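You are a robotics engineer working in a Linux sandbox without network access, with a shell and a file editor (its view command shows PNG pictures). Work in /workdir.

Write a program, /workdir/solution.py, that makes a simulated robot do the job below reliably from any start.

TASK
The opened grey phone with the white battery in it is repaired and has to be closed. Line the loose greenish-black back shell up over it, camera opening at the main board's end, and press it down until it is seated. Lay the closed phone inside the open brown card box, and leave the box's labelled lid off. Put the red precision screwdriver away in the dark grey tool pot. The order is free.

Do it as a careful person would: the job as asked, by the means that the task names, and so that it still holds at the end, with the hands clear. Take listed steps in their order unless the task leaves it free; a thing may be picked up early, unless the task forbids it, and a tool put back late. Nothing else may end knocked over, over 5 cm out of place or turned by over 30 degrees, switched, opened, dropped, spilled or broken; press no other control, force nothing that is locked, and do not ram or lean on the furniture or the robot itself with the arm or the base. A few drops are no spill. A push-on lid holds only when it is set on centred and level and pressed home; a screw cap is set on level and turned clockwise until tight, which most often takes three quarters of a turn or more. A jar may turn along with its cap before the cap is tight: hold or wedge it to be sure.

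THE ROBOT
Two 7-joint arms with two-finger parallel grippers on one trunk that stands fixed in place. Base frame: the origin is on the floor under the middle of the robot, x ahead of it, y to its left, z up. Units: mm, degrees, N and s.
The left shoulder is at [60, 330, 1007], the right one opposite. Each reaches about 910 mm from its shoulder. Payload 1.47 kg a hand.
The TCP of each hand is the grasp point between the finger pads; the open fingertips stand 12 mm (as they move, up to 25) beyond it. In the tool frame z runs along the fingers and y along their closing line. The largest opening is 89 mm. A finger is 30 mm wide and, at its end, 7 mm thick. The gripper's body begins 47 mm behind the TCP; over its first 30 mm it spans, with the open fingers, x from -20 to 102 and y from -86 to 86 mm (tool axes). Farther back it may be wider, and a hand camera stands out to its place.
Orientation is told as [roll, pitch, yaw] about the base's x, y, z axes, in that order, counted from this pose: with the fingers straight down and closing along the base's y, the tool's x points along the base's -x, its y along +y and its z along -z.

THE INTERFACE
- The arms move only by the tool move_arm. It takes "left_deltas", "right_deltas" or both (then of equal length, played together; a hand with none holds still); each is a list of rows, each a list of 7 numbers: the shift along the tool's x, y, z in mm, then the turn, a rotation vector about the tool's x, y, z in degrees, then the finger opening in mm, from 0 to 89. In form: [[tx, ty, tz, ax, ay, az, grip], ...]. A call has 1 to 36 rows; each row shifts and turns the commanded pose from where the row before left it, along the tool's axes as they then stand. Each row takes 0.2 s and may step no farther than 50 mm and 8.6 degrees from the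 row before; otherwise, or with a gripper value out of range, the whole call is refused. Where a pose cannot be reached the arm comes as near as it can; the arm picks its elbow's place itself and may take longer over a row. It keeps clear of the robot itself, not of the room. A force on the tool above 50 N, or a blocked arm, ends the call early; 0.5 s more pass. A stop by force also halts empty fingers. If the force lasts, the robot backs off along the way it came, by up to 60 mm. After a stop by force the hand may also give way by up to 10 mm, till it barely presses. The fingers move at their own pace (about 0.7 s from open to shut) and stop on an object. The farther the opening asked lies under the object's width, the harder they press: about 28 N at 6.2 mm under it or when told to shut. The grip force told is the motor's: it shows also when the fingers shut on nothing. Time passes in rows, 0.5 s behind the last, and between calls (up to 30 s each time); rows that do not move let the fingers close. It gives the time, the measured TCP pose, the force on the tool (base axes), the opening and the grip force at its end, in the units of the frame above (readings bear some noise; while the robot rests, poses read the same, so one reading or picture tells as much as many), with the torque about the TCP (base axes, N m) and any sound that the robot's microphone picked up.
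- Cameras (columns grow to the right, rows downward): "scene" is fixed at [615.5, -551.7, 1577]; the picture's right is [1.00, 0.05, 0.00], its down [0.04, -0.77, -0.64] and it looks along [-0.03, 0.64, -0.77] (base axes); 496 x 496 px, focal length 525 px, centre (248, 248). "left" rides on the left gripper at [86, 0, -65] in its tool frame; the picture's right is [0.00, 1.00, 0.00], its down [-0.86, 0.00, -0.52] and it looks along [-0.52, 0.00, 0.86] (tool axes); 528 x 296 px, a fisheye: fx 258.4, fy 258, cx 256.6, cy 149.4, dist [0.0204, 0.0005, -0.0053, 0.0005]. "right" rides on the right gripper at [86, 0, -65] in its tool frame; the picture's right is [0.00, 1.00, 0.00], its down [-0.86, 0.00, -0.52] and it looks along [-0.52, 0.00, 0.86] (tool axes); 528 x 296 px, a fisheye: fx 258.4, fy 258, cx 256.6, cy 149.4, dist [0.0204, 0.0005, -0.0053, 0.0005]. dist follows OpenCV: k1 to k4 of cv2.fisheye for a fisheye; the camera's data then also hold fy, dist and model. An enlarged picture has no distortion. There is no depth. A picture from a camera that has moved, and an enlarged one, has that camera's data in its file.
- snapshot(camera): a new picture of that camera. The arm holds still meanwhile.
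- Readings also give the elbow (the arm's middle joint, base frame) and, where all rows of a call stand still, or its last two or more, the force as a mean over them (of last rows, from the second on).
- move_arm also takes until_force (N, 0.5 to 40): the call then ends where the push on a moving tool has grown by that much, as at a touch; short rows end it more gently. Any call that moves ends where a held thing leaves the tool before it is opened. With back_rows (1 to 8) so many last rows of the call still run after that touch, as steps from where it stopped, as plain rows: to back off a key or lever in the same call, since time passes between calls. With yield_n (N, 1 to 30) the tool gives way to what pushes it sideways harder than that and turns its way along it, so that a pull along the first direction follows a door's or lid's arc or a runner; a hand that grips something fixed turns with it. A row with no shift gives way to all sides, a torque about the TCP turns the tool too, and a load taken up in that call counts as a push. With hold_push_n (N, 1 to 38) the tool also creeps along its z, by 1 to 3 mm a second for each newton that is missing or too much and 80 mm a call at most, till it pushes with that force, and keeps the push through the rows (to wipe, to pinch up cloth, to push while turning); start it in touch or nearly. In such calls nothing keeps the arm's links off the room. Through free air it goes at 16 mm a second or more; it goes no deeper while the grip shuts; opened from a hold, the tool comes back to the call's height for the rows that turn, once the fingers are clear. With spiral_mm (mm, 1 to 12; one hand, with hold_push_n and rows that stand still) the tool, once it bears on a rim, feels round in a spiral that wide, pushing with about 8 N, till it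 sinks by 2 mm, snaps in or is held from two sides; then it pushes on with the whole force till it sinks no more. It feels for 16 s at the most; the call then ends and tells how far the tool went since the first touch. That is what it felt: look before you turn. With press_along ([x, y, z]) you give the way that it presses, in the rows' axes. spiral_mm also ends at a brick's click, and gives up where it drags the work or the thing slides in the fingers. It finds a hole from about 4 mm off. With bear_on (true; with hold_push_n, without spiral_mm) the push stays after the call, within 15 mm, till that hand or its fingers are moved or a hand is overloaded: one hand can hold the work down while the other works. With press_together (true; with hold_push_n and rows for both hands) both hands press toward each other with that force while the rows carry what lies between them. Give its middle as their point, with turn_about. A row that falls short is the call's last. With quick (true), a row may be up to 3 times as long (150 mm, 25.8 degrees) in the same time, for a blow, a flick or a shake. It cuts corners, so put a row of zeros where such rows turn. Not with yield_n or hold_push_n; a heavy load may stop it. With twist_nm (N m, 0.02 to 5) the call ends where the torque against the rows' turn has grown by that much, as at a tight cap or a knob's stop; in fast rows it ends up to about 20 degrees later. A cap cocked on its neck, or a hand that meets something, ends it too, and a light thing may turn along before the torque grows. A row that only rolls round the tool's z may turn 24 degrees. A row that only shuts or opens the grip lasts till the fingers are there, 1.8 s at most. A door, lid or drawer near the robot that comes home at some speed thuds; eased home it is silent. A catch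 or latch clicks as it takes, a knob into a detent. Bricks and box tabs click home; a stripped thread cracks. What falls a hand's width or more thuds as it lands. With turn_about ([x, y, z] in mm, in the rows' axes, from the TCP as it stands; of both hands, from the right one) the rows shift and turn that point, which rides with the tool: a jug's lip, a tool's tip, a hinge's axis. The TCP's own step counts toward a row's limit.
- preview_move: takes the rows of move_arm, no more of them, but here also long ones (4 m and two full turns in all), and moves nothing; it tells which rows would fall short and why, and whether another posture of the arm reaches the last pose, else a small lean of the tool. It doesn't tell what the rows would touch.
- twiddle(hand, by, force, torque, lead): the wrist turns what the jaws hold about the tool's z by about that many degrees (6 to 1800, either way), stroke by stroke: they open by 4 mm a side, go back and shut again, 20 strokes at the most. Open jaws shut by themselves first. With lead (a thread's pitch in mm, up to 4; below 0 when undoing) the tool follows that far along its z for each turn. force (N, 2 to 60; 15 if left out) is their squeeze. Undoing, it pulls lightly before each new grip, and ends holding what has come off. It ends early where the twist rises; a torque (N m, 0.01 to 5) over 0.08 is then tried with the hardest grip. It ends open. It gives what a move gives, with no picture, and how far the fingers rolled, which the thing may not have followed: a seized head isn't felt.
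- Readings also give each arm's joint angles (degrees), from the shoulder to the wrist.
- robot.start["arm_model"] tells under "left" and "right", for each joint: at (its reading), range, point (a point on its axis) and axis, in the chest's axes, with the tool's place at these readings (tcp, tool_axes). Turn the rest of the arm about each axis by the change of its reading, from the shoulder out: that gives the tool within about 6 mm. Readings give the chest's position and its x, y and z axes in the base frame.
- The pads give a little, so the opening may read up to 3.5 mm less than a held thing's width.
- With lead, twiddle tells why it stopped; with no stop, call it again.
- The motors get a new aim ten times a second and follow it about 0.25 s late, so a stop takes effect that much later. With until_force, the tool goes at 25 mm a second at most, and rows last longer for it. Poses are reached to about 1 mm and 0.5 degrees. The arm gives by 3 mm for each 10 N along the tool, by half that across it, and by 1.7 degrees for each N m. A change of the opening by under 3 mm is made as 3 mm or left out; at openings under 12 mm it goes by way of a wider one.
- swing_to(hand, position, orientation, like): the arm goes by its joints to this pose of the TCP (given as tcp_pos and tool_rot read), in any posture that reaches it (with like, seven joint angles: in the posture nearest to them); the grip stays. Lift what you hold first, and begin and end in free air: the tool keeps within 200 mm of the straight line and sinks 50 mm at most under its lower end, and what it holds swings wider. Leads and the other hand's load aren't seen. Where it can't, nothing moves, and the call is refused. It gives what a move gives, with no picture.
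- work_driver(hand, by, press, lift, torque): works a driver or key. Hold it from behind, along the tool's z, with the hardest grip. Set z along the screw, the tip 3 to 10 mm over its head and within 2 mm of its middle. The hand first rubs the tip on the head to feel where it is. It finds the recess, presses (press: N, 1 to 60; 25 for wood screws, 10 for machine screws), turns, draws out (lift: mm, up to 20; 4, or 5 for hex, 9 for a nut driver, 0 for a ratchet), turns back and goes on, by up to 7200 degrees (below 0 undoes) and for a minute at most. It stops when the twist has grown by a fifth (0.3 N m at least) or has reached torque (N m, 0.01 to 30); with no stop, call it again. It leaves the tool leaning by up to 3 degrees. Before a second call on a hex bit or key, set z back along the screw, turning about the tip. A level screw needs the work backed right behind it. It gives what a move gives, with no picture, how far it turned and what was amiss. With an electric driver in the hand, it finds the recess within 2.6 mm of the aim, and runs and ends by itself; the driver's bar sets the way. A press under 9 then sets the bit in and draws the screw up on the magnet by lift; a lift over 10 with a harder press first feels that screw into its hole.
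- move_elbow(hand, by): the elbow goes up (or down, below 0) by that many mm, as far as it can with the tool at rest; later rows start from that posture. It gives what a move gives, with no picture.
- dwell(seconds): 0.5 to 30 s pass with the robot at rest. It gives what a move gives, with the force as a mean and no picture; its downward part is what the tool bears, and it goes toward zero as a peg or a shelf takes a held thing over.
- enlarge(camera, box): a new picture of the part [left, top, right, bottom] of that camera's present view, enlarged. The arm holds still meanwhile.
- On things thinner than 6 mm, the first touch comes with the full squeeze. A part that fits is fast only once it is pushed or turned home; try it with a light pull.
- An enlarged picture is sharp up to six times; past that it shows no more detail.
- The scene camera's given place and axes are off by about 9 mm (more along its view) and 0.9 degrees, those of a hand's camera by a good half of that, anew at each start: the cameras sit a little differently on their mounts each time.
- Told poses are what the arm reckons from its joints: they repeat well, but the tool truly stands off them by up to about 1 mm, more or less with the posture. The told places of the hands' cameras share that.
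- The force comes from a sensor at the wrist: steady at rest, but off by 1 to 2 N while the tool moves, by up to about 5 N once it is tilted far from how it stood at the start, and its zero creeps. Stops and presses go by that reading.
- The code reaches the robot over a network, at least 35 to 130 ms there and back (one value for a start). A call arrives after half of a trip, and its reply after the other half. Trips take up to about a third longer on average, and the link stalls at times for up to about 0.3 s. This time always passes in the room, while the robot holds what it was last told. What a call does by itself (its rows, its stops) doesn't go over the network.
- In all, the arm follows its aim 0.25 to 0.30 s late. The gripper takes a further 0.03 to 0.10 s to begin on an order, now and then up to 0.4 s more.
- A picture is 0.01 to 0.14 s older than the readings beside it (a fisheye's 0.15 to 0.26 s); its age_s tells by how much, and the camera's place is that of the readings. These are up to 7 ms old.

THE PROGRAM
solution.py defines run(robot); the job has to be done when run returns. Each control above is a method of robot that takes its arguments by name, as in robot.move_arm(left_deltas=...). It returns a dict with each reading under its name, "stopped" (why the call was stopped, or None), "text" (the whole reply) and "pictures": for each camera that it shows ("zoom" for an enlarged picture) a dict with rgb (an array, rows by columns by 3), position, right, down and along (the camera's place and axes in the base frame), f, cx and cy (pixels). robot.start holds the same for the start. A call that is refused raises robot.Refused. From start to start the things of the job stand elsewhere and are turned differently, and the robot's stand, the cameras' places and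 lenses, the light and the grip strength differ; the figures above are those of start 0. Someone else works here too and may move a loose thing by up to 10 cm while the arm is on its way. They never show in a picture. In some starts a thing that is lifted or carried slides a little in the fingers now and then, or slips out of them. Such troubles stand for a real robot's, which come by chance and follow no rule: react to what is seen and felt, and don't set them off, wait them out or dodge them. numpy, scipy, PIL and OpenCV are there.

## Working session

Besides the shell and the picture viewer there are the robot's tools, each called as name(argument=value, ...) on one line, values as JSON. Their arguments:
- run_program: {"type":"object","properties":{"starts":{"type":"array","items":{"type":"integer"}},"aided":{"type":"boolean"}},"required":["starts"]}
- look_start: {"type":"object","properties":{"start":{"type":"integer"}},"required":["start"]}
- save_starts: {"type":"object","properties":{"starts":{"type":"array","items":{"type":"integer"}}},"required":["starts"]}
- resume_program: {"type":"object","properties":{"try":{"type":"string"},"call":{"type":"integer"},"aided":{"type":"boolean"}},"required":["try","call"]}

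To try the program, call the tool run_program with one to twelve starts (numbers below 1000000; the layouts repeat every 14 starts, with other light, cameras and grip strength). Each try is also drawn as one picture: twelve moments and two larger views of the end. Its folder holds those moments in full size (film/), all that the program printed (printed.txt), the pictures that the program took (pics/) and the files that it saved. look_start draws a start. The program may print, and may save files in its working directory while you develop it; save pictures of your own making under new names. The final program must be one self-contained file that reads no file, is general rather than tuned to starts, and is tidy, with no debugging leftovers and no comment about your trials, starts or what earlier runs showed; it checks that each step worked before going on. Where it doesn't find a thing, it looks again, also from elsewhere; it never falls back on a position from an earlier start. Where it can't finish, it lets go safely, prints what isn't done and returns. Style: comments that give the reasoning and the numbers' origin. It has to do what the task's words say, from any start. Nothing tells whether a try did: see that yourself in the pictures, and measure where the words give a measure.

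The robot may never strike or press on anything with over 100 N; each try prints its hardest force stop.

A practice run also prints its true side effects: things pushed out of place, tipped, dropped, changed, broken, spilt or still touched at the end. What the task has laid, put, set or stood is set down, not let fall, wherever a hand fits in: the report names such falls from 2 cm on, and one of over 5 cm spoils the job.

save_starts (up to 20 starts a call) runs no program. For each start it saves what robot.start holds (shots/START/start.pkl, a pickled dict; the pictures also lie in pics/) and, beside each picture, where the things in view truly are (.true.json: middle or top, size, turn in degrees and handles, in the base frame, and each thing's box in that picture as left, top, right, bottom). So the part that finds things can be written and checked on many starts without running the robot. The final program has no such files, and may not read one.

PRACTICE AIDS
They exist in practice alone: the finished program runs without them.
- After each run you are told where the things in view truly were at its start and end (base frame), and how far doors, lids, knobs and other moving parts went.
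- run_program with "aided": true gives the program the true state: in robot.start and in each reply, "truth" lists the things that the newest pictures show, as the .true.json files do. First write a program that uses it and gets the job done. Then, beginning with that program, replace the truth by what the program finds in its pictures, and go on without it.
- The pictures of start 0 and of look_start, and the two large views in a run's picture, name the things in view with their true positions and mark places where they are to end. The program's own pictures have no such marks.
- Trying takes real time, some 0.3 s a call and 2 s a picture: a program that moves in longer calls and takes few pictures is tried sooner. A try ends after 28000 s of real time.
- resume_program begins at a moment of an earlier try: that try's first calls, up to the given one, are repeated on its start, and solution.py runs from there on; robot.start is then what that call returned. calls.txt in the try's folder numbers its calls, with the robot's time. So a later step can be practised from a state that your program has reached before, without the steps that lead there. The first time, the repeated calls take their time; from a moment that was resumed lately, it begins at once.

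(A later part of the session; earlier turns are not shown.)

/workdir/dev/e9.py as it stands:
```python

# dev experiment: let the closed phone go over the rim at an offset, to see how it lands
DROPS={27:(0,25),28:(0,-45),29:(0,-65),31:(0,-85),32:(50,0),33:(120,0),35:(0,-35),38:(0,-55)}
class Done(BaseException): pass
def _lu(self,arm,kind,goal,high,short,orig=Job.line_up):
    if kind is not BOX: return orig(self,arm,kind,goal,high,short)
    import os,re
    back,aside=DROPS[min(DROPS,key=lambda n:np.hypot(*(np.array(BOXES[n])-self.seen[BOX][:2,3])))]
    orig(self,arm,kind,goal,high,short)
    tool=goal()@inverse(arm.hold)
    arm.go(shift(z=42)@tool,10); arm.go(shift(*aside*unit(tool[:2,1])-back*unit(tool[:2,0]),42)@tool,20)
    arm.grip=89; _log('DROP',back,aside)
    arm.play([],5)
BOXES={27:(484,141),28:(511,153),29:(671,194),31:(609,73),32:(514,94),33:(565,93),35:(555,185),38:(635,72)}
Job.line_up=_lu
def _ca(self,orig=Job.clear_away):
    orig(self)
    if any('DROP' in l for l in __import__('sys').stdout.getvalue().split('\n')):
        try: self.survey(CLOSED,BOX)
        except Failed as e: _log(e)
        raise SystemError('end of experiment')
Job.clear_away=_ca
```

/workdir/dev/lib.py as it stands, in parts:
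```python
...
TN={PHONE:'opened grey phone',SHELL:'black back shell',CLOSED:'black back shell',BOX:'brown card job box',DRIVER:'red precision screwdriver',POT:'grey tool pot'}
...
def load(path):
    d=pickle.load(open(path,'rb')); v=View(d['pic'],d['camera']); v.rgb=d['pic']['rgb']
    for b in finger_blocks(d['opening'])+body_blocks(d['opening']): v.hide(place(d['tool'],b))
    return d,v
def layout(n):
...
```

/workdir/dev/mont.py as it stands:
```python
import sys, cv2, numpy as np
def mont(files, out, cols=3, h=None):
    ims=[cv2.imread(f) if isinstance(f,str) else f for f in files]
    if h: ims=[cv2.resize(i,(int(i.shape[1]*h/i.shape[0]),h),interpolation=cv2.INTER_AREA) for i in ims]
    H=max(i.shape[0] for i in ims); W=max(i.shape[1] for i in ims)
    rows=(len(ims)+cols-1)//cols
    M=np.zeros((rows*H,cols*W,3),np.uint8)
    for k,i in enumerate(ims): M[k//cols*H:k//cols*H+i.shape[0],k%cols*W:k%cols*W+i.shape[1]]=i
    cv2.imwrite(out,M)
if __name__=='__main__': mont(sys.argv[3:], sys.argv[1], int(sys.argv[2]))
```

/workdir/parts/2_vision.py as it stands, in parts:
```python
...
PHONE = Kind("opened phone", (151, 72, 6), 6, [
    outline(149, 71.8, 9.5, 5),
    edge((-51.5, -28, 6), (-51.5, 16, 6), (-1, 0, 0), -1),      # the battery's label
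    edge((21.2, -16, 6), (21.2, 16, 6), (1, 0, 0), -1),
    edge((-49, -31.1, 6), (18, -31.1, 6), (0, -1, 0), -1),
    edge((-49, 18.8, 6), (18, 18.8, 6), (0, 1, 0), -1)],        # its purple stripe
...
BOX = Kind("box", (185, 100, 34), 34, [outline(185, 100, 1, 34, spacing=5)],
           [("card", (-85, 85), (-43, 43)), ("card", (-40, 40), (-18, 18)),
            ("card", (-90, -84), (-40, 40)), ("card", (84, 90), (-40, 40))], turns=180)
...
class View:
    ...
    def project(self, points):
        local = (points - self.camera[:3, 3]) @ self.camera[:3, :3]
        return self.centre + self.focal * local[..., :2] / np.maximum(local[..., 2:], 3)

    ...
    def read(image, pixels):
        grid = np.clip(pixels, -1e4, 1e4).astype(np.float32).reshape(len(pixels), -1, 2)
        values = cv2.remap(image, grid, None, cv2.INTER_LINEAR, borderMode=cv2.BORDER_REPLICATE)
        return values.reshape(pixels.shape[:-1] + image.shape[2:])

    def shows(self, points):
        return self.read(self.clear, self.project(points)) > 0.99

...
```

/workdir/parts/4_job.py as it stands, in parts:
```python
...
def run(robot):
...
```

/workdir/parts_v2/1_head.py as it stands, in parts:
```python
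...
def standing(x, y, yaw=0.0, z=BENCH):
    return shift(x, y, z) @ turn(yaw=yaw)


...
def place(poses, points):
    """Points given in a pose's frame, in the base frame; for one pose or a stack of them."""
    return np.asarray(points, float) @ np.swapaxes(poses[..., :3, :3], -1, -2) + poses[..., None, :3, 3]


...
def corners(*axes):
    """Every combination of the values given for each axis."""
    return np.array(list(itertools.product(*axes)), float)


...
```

run_program(starts=[27,28,29,31,32,33], aided=true)

```text
start 27: the program ran to its end; ended at 206 s after 84 calls; force stops 0; side effects: none; picture: runs/019_start27/film.png
truly, at the start (base frame, mm): opened grey phone middle [765.0, -79.0, 753.0], turned -90.0 degrees; brown card job box top [484.0, 141.0, 752.0], turned -94.0 degrees; red precision screwdriver middle [594.0, -121.0, 754.0], turned 0.0 degrees; grey tool pot middle [767.0, 216.0, 790.0], turned -171.0 degrees; brown card job box middle [484.0, 141.0, 767.0], turned -94.0 degrees; blue bottle cap middle [788.0, 329.0, 1061.0], turned -50.0 degrees; brown card job box lid middle [580.0, 450.0, 758.0], turned -90.0 degrees; black back shell middle [640.0, -220.0, 754.0], turned -90.0 degrees; large water bottle middle [788.0, 329.0, 907.0], turned -50.0 degrees
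truly, at the end (base frame, mm): opened grey phone middle [506.0, 139.0, 774.0], turned -4.0 degrees; brown card job box top [484.0, 141.0, 752.0], turned -94.0 degrees; red precision screwdriver middle [594.0, -121.0, 754.0], turned 0.0 degrees; grey tool pot middle [767.0, 216.0, 790.0], turned -171.0 degrees; sim card tray middle [635.0, -215.0, 751.0], turned -119.0 degrees; masking tape scrap middle [636.0, -220.0, 750.0], its own corners [[625.0, -213.0, 751.0], [634.0, -207.0, 750.0], [647.0, -227.0, 750.0], [638.0, -233.0, 751.0]], 100% lying open; brown card job box lid middle [580.0, 450.0, 758.0], turned -90.0 degrees; blue bottle cap middle [788.0, 329.0, 1061.0], turned -50.0 degrees; loudspeaker module middle [518.0, 74.0, 784.0], turned -4.0 degrees; black main board middle [508.0, 189.0, 776.0], turned -4.0 degrees; black back shell middle [504.0, 139.0, 776.0], turned -3.0 degrees; large water bottle middle [788.0, 329.0, 907.0], turned -50.0 degrees; used tissue wad middle [846.0, -151.0, 753.0]
truly, parts that move: grey phone power key slides from 0 (shut) to 1 (open) mm: -0 at the start, -0 to -0 on the way, -0 at the end; black phone power key slides from 0 (shut) to 1 (open) mm: -0 at the start, -0 to -0 on the way, -0 at the end; watch bracelet end turns from 0 (shut) to 100 (open) degrees: -0 at the start, -0 to -0 on the way, -0 at the end
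CRASH ed:

Traceback (most recent call last):
  File "solution.py", line 1270, in run
    with contextlib.redirect_stdout(buf): _run(_Robot(robot))
                                          ~~~~^^^^^^^^^^^^^^^
  File "solution.py", line 1148, in run
    job.clear_away()
    ~~~~~~~~~~~~~~^^
  File "solution.py", line 1294, in _ca
    raise SystemError('end of experiment')
SystemError: end of experiment

Done: close the phone. Trouble (lay the closed phone in the box): the closed phone has left the fingers. | 21 pics 383 s real

start 28: the program ran to its end; ended at 206 s after 86 calls; force stops 0; side effects: none; picture: runs/019_start28/film.png
truly, at the start (base frame, mm): opened grey phone middle [765.0, -129.0, 753.0], turned -90.0 degrees; brown card job box top [511.0, 153.0, 752.0], turned 84.0 degrees; red precision screwdriver middle [594.0, -171.0, 754.0], turned 0.0 degrees; grey tool pot middle [874.0, 151.0, 790.0], turned 39.0 degrees; brown card job box middle [511.0, 153.0, 767.0], turned 84.0 degrees; blue bottle cap middle [788.0, 279.0, 1061.0], turned -50.0 degrees
truly, at the end (base frame, mm): opened grey phone middle [490.0, 155.0, 773.0], turned -6.0 degrees; brown card job box top [511.0, 153.0, 752.0], turned 84.0 degrees; red precision screwdriver middle [594.0, -171.0, 754.0], turned 0.0 degrees; grey tool pot middle [874.0, 151.0, 790.0], turned 39.0 degrees; sim card tray middle [635.0, -265.0, 751.0], turned -119.0 degrees; masking tape scrap middle [636.0, -270.0, 750.0], its own corners [[625.0, -263.0, 751.0], [634.0, -257.0, 750.0], [647.0, -277.0, 750.0], [638.0, -283.0, 751.0]], 100% lying open; brown card job box lid middle [580.0, 400.0, 758.0], turned -90.0 degrees; blue bottle cap middle [788.0, 279.0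, 1061.0], turned -50.0 degrees; black main board middle [497.0, 205.0, 775.0], turned -6.0 degrees; black back shell middle [491.0, 155.0, 776.0], turned -7.0 degrees; white phone battery middle [490.0, 142.0, 775.0], turned -6.0 degrees; used tissue wad middle [846.0, -201.0, 753.0]
truly, parts that move: grey phone power key slides from 0 (shut) to 1 (open) mm: -0 at the start, -0 to -0 on the way, -0 at the end; black phone power key slides from 0 (shut) to 1 (open) mm: -0 at the start, -0 to -0 on the way, -0 at the end; watch bracelet end turns from 0 (shut) to 100 (open) degrees: -0 at the start, -0 to -0 on the way, -0 at the end; clear swing hood turns from 0 (shut) to 72 (open) degrees: -0 at the start, -0 to -0 on the way, -0 at the end
CRASH ed:

Traceback (most recent call last):
  File "solution.py", line 1270, in run
    with contextlib.redirect_stdout(buf): _run(_Robot(robot))
                                          ~~~~^^^^^^^^^^^^^^^
  File "solution.py", line 1148, in run
    job.clear_away()
    ~~~~~~~~~~~~~~^^
  File "solution.py", line 1294, in _ca
    raise SystemError('end of experiment')
SystemError: end of experiment

Done: close the phone. Trouble (lay the closed phone in the box): the closed phone has left the fingers. | 21 pics 385 s real

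start 29: the program ran to its end; ended at 164 s after 77 calls; force stops 0; side effects: none; picture: runs/019_start29/film.png
truly, at the start (base frame, mm): opened grey phone middle [815.0, -29.0, 753.0], turned -90.0 degrees; brown card job box top [671.0, 194.0, 752.0], turned 76.0 degrees; red precision screwdriver middle [644.0, -71.0, 754.0], turned 0.0 degrees; grey tool pot middle [845.0, 226.0, 790.0], turned -53.0 degrees; brown card job box middle [671.0, 194.0, 767.0], turned 76.0 degrees
truly, at the end (base frame, mm): opened grey phone middle [588.0, 215.0, 753.0], turned -11.0 degrees; brown card job box top [676.0, 193.0, 752.0], turned 78.0 degrees; red precision screwdriver middle [644.0, -71.0, 754.0], turned 0.0 degrees; grey tool pot middle [845.0, 226.0, 790.0], turned -53.0 degrees; sim card tray middle [685.0, -165.0, 751.0], turned -119.0 degrees; masking tape scrap middle [686.0, -170.0, 750.0], its own corners [[675.0, -163.0, 751.0], [684.0, -157.0, 750.0], [697.0, -177.0, 750.0], [688.0, -183.0, 751.0]], 100% lying open; loudspeaker module middle [596.0, 149.0, 754.0], turned -11.0 degrees; brown card job box lid middle [630.0, 500.0, 758.0], turned -90.0 degrees; brown card job box middle [676.0, 193.0, 767.0], turned 78.0 degrees; white phone battery middle [586.0, 202.0, 755.0], turned -11.0 degrees; blue bottle cap middle [838.0, 379.0, 1061.0], turned -50.0 degrees; black back shell middle [588.0, 215.0, 755.0], turned -11.0 degrees; black main board middle [598.0, 264.0, 755.0], turned -11.0 degrees; used tissue wad middle [896.0, -101.0, 753.0]
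truly, parts that move: grey phone power key slides from 0 (shut) to 1 (open) mm: -0 at the start, -0 to -0 on the way, -0 at the end; blue phone power key slides from 0 (shut) to 1 (open) mm: -0 at the start, -0 to -0 on the way, -0 at the end; black phone power key slides from 0 (shut) to 1 (open) mm: -0 at the start, -0 to -0 on the way, -0 at the end
CRASH ed:

Traceback (most recent call last):
  File "solution.py", line 1270, in run
    with contextlib.redirect_stdout(buf): _run(_Robot(robot))
                                          ~~~~^^^^^^^^^^^^^^^
  File "solution.py", line 1148, in run
    job.clear_away()
    ~~~~~~~~~~~~~~^^
  File "solution.py", line 1294, in _ca
    raise SystemError('end of experiment')
SystemError: end of experiment

Done: close the phone. Trouble (lay the closed phone in the box): the closed phone has left the fingers. | 20 pics 337 s real

start 31: the program ran to its end; ended at 193 s after 82 calls; force stops 0; side effects: none; picture: runs/019_start31/film.png
truly, at the start (base frame, mm): opened grey phone middle [765.0, -79.0, 753.0], turned -90.0 degrees; brown card job box top [609.0, 73.0, 752.0], turned -136.0 degrees; red precision screwdriver middle [594.0, -121.0, 754.0], turned 0.0 degrees; grey tool pot middle [869.0, 178.0, 790.0], turned 83.0 degrees; brown card job box middle [609.0, 73.0, 767.0], turned -136.0 degrees; blue bottle cap middle [788.0, 329.0, 1061.0], turned -50.0 degrees; large water bottle middle [788.0, 329.0, 907.0], turned -50.0 degrees; brown card job box lid middle [580.0, 450.0, 758.0], turned -90.0 degrees
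truly, at the end (base frame, mm): opened grey phone middle [543.0, 130.0, 753.0], turned -43.0 degrees; brown card job box top [619.0, 64.0, 752.0], turned -134.0 degrees; red precision screwdriver middle [594.0, -121.0, 754.0], turned 0.0 degrees; grey tool pot middle [869.0, 178.0, 790.0], turned 83.0 degrees; sim card tray middle [635.0, -215.0, 751.0], turned -119.0 degrees; masking tape scrap middle [636.0, -220.0, 750.0], its own corners [[625.0, -213.0, 751.0], [634.0, -207.0, 750.0], [647.0, -227.0, 750.0], [638.0, -233.0, 751.0]], 100% lying open; brown card job box lid middle [580.0, 450.0, 758.0], turned -90.0 degrees; blue bottle cap middle [788.0, 329.0, 1061.0], turned -50.0 degrees; brown card job box middle [619.0, 64.0, 767.0], turned -134.0 degrees; loudspeaker module middle [514.0, 70.0, 754.0], turned -43.0 degrees; white phone battery middle [535.0, 120.0, 755.0], turned -43.0 degrees; large water bottle middle [788.0, 329.0, 907.0], turned -50.0 degrees; black back shell middle [543.0, 130.0, 755.0], turned -43.0 degrees; used tissue wad middle [846.0, -151.0, 753.0]
truly, parts that move: grey phone power key slides from 0 (shut) to 1 (open) mm: -0 at the start, -0 to -0 on the way, -0 at the end; black phone power key slides from 0 (shut) to 1 (open) mm: -0 at the start, -0 to -0 on the way, -0 at the end; watch bracelet end turns from 0 (shut) to 100 (open) degrees: -0 at the start, -0 to -0 on the way, -0 at the end
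CRASH ed:

Traceback (most recent call last):
  File "solution.py", line 1270, in run
    with contextlib.redirect_stdout(buf): _run(_Robot(robot))
                                          ~~~~^^^^^^^^^^^^^^^
  File "solution.py", line 1148, in run
    job.clear_away()
    ~~~~~~~~~~~~~~^^
  File "solution.py", line 1294, in _ca
    raise SystemError('end of experiment')
SystemError: end of experiment

Done: close the phone. Trouble (lay the closed phone in the box): the closed phone has left the fingers. | 21 pics 367 s real

start 32: the program ran to its end; ended at 209 s after 88 calls; force stops 0; side effects: none; picture: runs/019_start32/film.png
truly, at the start (base frame, mm): opened grey phone middle [765.0, -129.0, 753.0], turned -90.0 degrees; brown card job box top [514.0, 94.0, 752.0], turned 84.0 degrees; red precision screwdriver middle [594.0, -171.0, 754.0], turned 0.0 degrees; grey tool pot middle [762.0, 96.0, 790.0], turned 156.0 degrees; brown card job box middle [514.0, 94.0, 767.0], turned 84.0 degrees
truly, at the end (base frame, mm): opened grey phone middle [509.0, 48.0, 776.0], turned -6.0 degrees; brown card job box top [514.0, 94.0, 752.0], turned 84.0 degrees; red precision screwdriver middle [594.0, -171.0, 754.0], turned 0.0 degrees; grey tool pot middle [762.0, 96.0, 790.0], turned 156.0 degrees; loudspeaker module middle [521.0, -15.0, 793.0], turned -6.0 degrees; sim card tray middle [635.0, -265.0, 751.0], turned -119.0 degrees; masking tape scrap middle [636.0, -270.0, 750.0], its own corners [[625.0, -263.0, 751.0], [634.0, -257.0, 750.0], [647.0, -277.0, 750.0], [638.0, -283.0, 751.0]], 100% lying open; white phone battery middle [508.0, 36.0, 781.0], turned -6.0 degrees; brown card job box lid middle [580.0, 400.0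, 758.0], turned -90.0 degrees; black back shell middle [509.0, 49.0, 778.0], turned -6.0 degrees; blue bottle cap middle [788.0, 279.0, 1061.0], turned -50.0 degrees; black main board middle [514.0, 97.0, 765.0], turned -6.0 degrees; brown card job box middle [514.0, 94.0, 767.0], turned 84.0 degrees
truly, parts that move: grey phone power key slides from 0 (shut) to 1 (open) mm: -0 at the start, -0 to -0 on the way, -0 at the end; black phone power key slides from 0 (shut) to 1 (open) mm: -0 at the start, -0 to -0 on the way, -0 at the end; clear swing hood turns from 0 (shut) to 72 (open) degrees: -0 at the start, -0 to -0 on the way, -0 at the end; watch bracelet end turns from 0 (shut) to 100 (open) degrees: -0 at the start, -0 to -0 on the way, -0 at the end
CRASH ed:

Traceback (most recent call last):
  File "solution.py", line 1270, in run
    with contextlib.redirect_stdout(buf): _run(_Robot(robot))
                                          ~~~~^^^^^^^^^^^^^^^
  File "solution.py", line 1148, in run
    job.clear_away()
    ~~~~~~~~~~~~~~^^
  File "solution.py", line 1294, in _ca
    raise SystemError('end of experiment')
SystemError: end of experiment

Done: close the phone. Trouble (lay the closed phone in the box): the closed phone has left the fingers. | 22 pics 378 s real

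start 33: the program ran to its end; ended at 190 s after 80 calls; force stops 0; side effects: none; picture: runs/019_start33/film.png
truly, at the start (base frame, mm): opened grey phone middle [765.0, -79.0, 753.0], turned -90.0 degrees; brown card job box top [565.0, 93.0, 752.0], turned -61.0 degrees; red precision screwdriver middle [594.0, -121.0, 754.0], turned 0.0 degrees; grey tool pot middle [753.0, 131.0, 790.0], turned 176.0 degrees; brown card job box middle [565.0, 93.0, 767.0], turned -61.0 degrees; black back shell middle [640.0, -220.0, 754.0], turned -90.0 degrees
truly, at the end (base frame, mm): opened grey phone middle [634.0, -26.0, 774.0], turned 29.0 degrees; brown card job box top [565.0, 94.0, 752.0], turned -61.0 degrees; red precision screwdriver middle [594.0, -121.0, 754.0], turned 0.0 degrees; grey tool pot middle [753.0, 131.0, 790.0], turned 176.0 degrees; brown card job box lid middle [580.0, 450.0, 758.0], turned -90.0 degrees; sim card tray middle [635.0, -215.0, 751.0], turned -119.0 degrees; masking tape scrap middle [636.0, -220.0, 750.0], its own corners [[625.0, -213.0, 751.0], [634.0, -207.0, 750.0], [647.0, -227.0, 750.0], [638.0, -233.0, 751.0]], 100% lying open; black back shell middle [634.0, -26.0, 776.0], turned 29.0 degrees; large water bottle middle [788.0, 329.0, 907.0], turned -50.0 degrees; white phone battery middle [641.0, -37.0, 772.0], turned 29.0 degrees
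truly, parts that move: grey phone power key slides from 0 (shut) to 1 (open) mm: -0 at the start, -0 to -0 on the way, -0 at the end; black phone power key slides from 0 (shut) to 1 (open) mm: -0 at the start, -0 to -0 on the way, -0 at the end; watch bracelet end turns from 0 (shut) to 100 (open) degrees: -0 at the start, -0 to -0 on the way, -0 at the end
CRASH ed:

Traceback (most recent call last):
  File "solution.py", line 1270, in run
    with contextlib.redirect_stdout(buf): _run(_Robot(robot))
                                          ~~~~^^^^^^^^^^^^^^^
  File "solution.py", line 1148, in run
    job.clear_away()
    ~~~~~~~~~~~~~~^^
  File "solution.py", line 1294, in _ca
    raise SystemError('end of experiment')
SystemError: end of experiment

Done: close the phone. Trouble (lay the closed phone in the box): the closed phone has left the fingers. | 19 pics 369 s real
```

```bash
cd /workdir; for s in 27 28 29 31 32 33; do echo "== $s"; sed -n '/DROP/,$p' runs/019_start$s/log.txt | grep -E "STOP|find (closed|box)" | cut -c1-135 | head -5; done; python3 - <<'E'
import re,subprocess
fs=[]
for s in (27,28,29,31,32,33):
    L=open(f'/workdir/runs/019_start{s}/log.txt').read().split('DROP')[1]
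    n=int(re.search(r'v(\d+) find box',L).group(1)); fs.append(f'/workdir/runs/019_start{s}/v{n:02d}.jpg')
subprocess.run(['python3','dev/mont.py','viz/a.jpg','3',*fs])
E
```

```text
== 27
144  v16 find box 0.56 c0.54 (848.7 150.7 750.4 y-1.7)  T[484, 141, 767] y-94.0 t0 z[750.0, 784.0]
144  v16 find closed phone 0.62 c0.96 ring 0.00/0.00 (499.6 125.2 749.0 y87.7)  T[504, 139, 776] y-3.0 t28 z[754.0, 797.0]
164  v17 find box 0.62 c0.53 (1007.9 -118.6 749.5 y78.5)  T[484, 141, 767] y-94.0 t0 z[750.0, 784.0]
164  v17 find closed phone 0.31 c0.72 ring 0.00/0.00 (768.1 229.7 750.1 y69.5)  T[504, 139, 776] y-3.0 t28 z[754.0, 797.0]
183  v18 find box 0.55 c0.42 (787.2 177.8 749.8 y-0.8)  T[484, 141, 767] y-94.0 t0 z[750.0, 784.0]
== 28
144  v16 find box 0.56 c0.67 (834.2 103.7 749.8 y178.2)  T[511, 153, 767] y84.0 t0 z[750.0, 784.0]
144  v16 find closed phone 0.47 c0.97 ring 0.00/0.00 (472.3 160.1 750.5 y84.4)  T[491, 155, 776] y-7.0 t28 z[755.0, 797.0]
164  v17 find box 0.54 c0.59 (758.2 -345.2 750.0 y90.0)  T[511, 153, 767] y84.0 t0 z[750.0, 784.0]
164  v17 find closed phone 0.31 c0.81 ring 0.00/0.00 (678.2 153.8 749.9 y90.2)  T[491, 155, 776] y-7.0 t28 z[755.0, 797.0]
183  v18 find box 0.44 c0.34 (789.1 127.1 750.0 y-1.4)  T[511, 153, 767] y84.0 t0 z[750.0, 784.0]
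== 29
143  v19 find box 0.93 c0.72 (677.1 197.4 749.8 y78.1)  T[676, 193, 767] y78.0 t0 z[750.0, 784.0]
143  v19 find closed phone 0.76 c0.99 ring 0.00/0.00 (587.4 222.0 748.6 y78.3)  T[588, 215, 755] y-11.0 t0 z[752.0, 759.0]
164  v20 find box 0.94 c0.61 (676.8 196.0 750.2 y78.0)  T[676, 193, 767] y78.0 t0 z[750.0, 784.0]
164  v20 find closed phone 0.69 c0.95 ring 0.06/0.00 (585.7 220.8 749.0 y77.9)  T[588, 215, 755] y-11.0 t0 z[752.0, 759.0]
== 31
136  v16 find box 0.94 c0.77 (620.4 63.2 747.2 y46.0)  T[619, 64, 767] y-134.0 t0 z[750.0, 784.0]
136  v16 find closed phone 0.60 c0.99 ring 0.00/0.00 (549.9 126.5 749.7 y43.6)  T[543, 130, 755] y-43.0 t0 z[752.0, 759.0]
155  v17 find box 0.89 c0.79 (620.9 62.6 751.0 y46.3)  T[619, 64, 767] y-134.0 t0 z[750.0, 784.0]
155  v17 find closed phone 0.60 c1.00 ring 0.00/0.00 (550.1 130.0 750.7 y46.0)  T[543, 130, 755] y-43.0 t0 z[752.0, 759.0]
174  v18 find closed phone 0.62 c0.38 ring 0.08/0.00 (544.0 125.9 750.2 y46.8)  T[543, 130, 755] y-43.0 t0 z[752.0, 759.0]
== 32
145  v17 find box 0.42 c0.47 (903.1 210.9 750.4 y87.8)  T[514, 94, 767] y84.0 t0 z[750.0, 784.0]
145  v17 find closed phone 0.58 c0.96 ring 0.00/0.00 (495.4 49.3 750.6 y85.8)  T[509, 49, 778] y-6.0 t14 z[755.0, 801.0]
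166  v18 find box 0.47 c0.54 (898.1 210.7 750.1 y93.0)  T[514, 94, 767] y84.0 t0 z[750.0, 784.0]
166  v18 find closed phone 0.55 c0.93 ring 0.11/0.00 (494.9 49.6 750.5 y79.2)  T[509, 49, 778] y-6.0 t14 z[755.0, 801.0]
185  v19 find box 0.02 c0.04 (513.0 94.4 749.4 y83.6)  T[514, 94, 767] y84.0 t0 z[750.0, 784.0]
== 33
144  v16 find box 0.42 c0.54 (904.0 261.0 750.6 y92.1)  T[565, 93, 767] y-61.0 t0 z[750.0, 784.0]
144  v16 find closed phone 0.75 c0.77 ring 0.00/0.00 (626.9 -20.9 750.6 y120.8)  T[633, -23, 777] y29.0 t17 z[751.0, 802.0]
164  v17 find box 0.61 c0.55 (1011.9 -119.8 749.9 y78.4)  T[565, 94, 767] y-61.0 t0 z[750.0, 784.0]
164  v17 find closed phone 0.60 c0.61 ring 0.00/0.00 (633.5 -24.5 750.1 y119.6)  T[634, -26, 776] y29.0 t16 z[751.0, 801.0]
183  v18 find box 0.41 c0.75 (842.3 232.2 749.4 y176.7)  T[565, 94, 767] y-61.0 t0 z[750.0, 784.0]
```

View /workdir/viz/a.jpg

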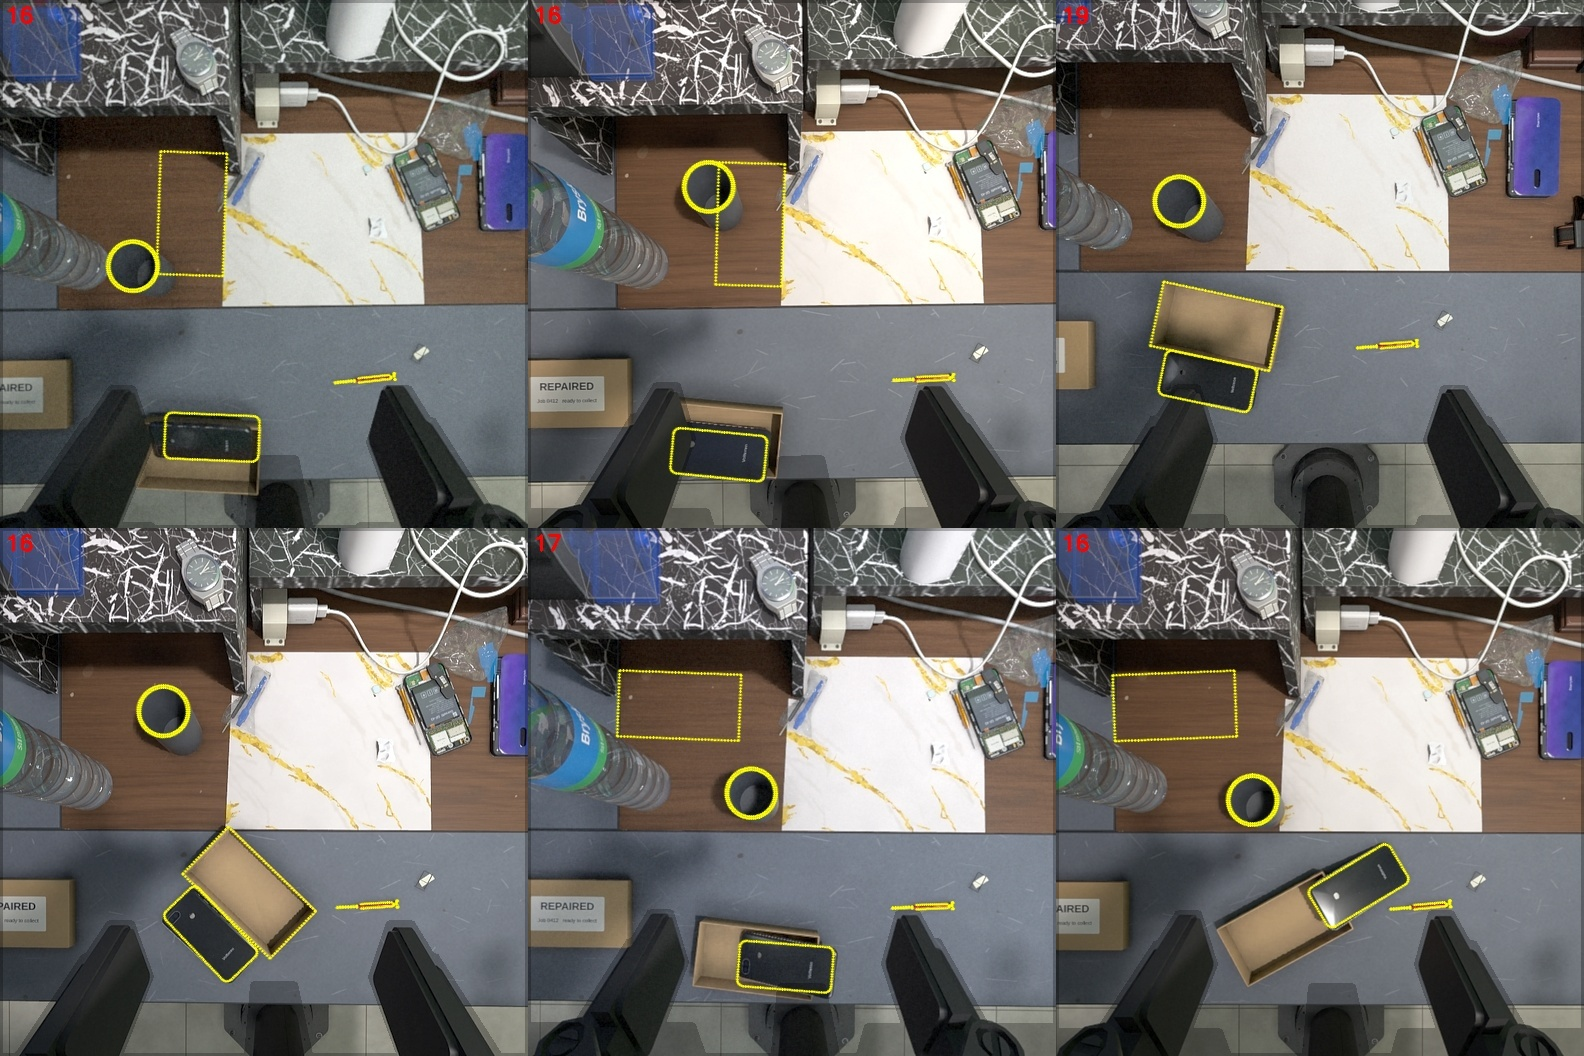

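```bash
cd /workdir/dev && cat > tc.py <<'E'
from lib import *
R=[]
for dd in sorted(glob.glob('/workdir/runs/01[278]_start*')):
    n=int(dd.split('start')[1]); T=layout(n); b=T[TN[BOX]]; ph=T[TN[PHONE]]['centre']
    for f in ('v02','v04'):
        d,v=load(f'{dd}/{f}.pkl'); P=standing(*b['centre'][:2],b['yaw'])
        def col(pts):
            pts=pts[v.shows(pts)]
            if len(pts)<8: return [np.nan]*3
            r,g,bl=np.median(v.read(v.log,v.project(pts)),0); return [r-2*g+bl,r-bl,g]
        R.append(col(place(P,BOX.patches[1][1]))+col(place(P,BOX.patches[2][1]))+col(place(P,BOX.patches[3][1]))+col(corners(np.linspace(30,110,9)+ph[0],np.linspace(150,190,5)+ph[1],[750])))
R=np.array(R); np.set_printoptions(precision=2)
for i,nm in enumerate(('floor','end1','end2','wood')):
    for j,q in enumerate(('r-2g+b','r-b','g')): print(nm,q,np.nanpercentile(R[:,3*i+j],[0,5,50,95,100]))
E
python3 tc.py
```

```text
floor r-2g+b [-0.21 -0.18 -0.14 -0.1  -0.08]
floor r-b [0.4  0.46 0.57 0.67 0.69]
floor g [4.34 4.54 4.84 5.02 5.07]
end1 r-2g+b [-0.24 -0.22 -0.12 -0.05  0.02]
end1 r-b [0.23 0.39 0.55 0.72 0.78]
end1 g [3.37 3.7  4.53 4.85 4.91]
end2 r-2g+b [-0.35 -0.25 -0.11 -0.06  0.07]
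end2 r-b [0.15 0.38 0.56 0.72 0.84]
end2 g [3.46 3.62 4.57 4.89 5.  ]
wood r-2g+b [-0.5  -0.38 -0.04  0.04  0.06]
wood r-b [0.   0.03 0.19 0.64 0.69]
wood g [5.08 5.19 5.35 5.49 5.57]
```

```bash
cd /workdir/dev && sed -i 's/np.linspace(30,110,9)+ph\[0\],np.linspace(150,190,5)+ph\[1\]/np.linspace(-40,170,19)+ph[0],np.linspace(225,340,9)+ph[1]/' tc.py && python3 tc.py | tail -3
```

```text
wood r-2g+b [-0.01  0.01  0.06  0.09  0.11]
wood r-b [0.4  0.53 0.61 0.71 0.74]
wood g [3.84 3.93 4.09 4.23 4.27]
```

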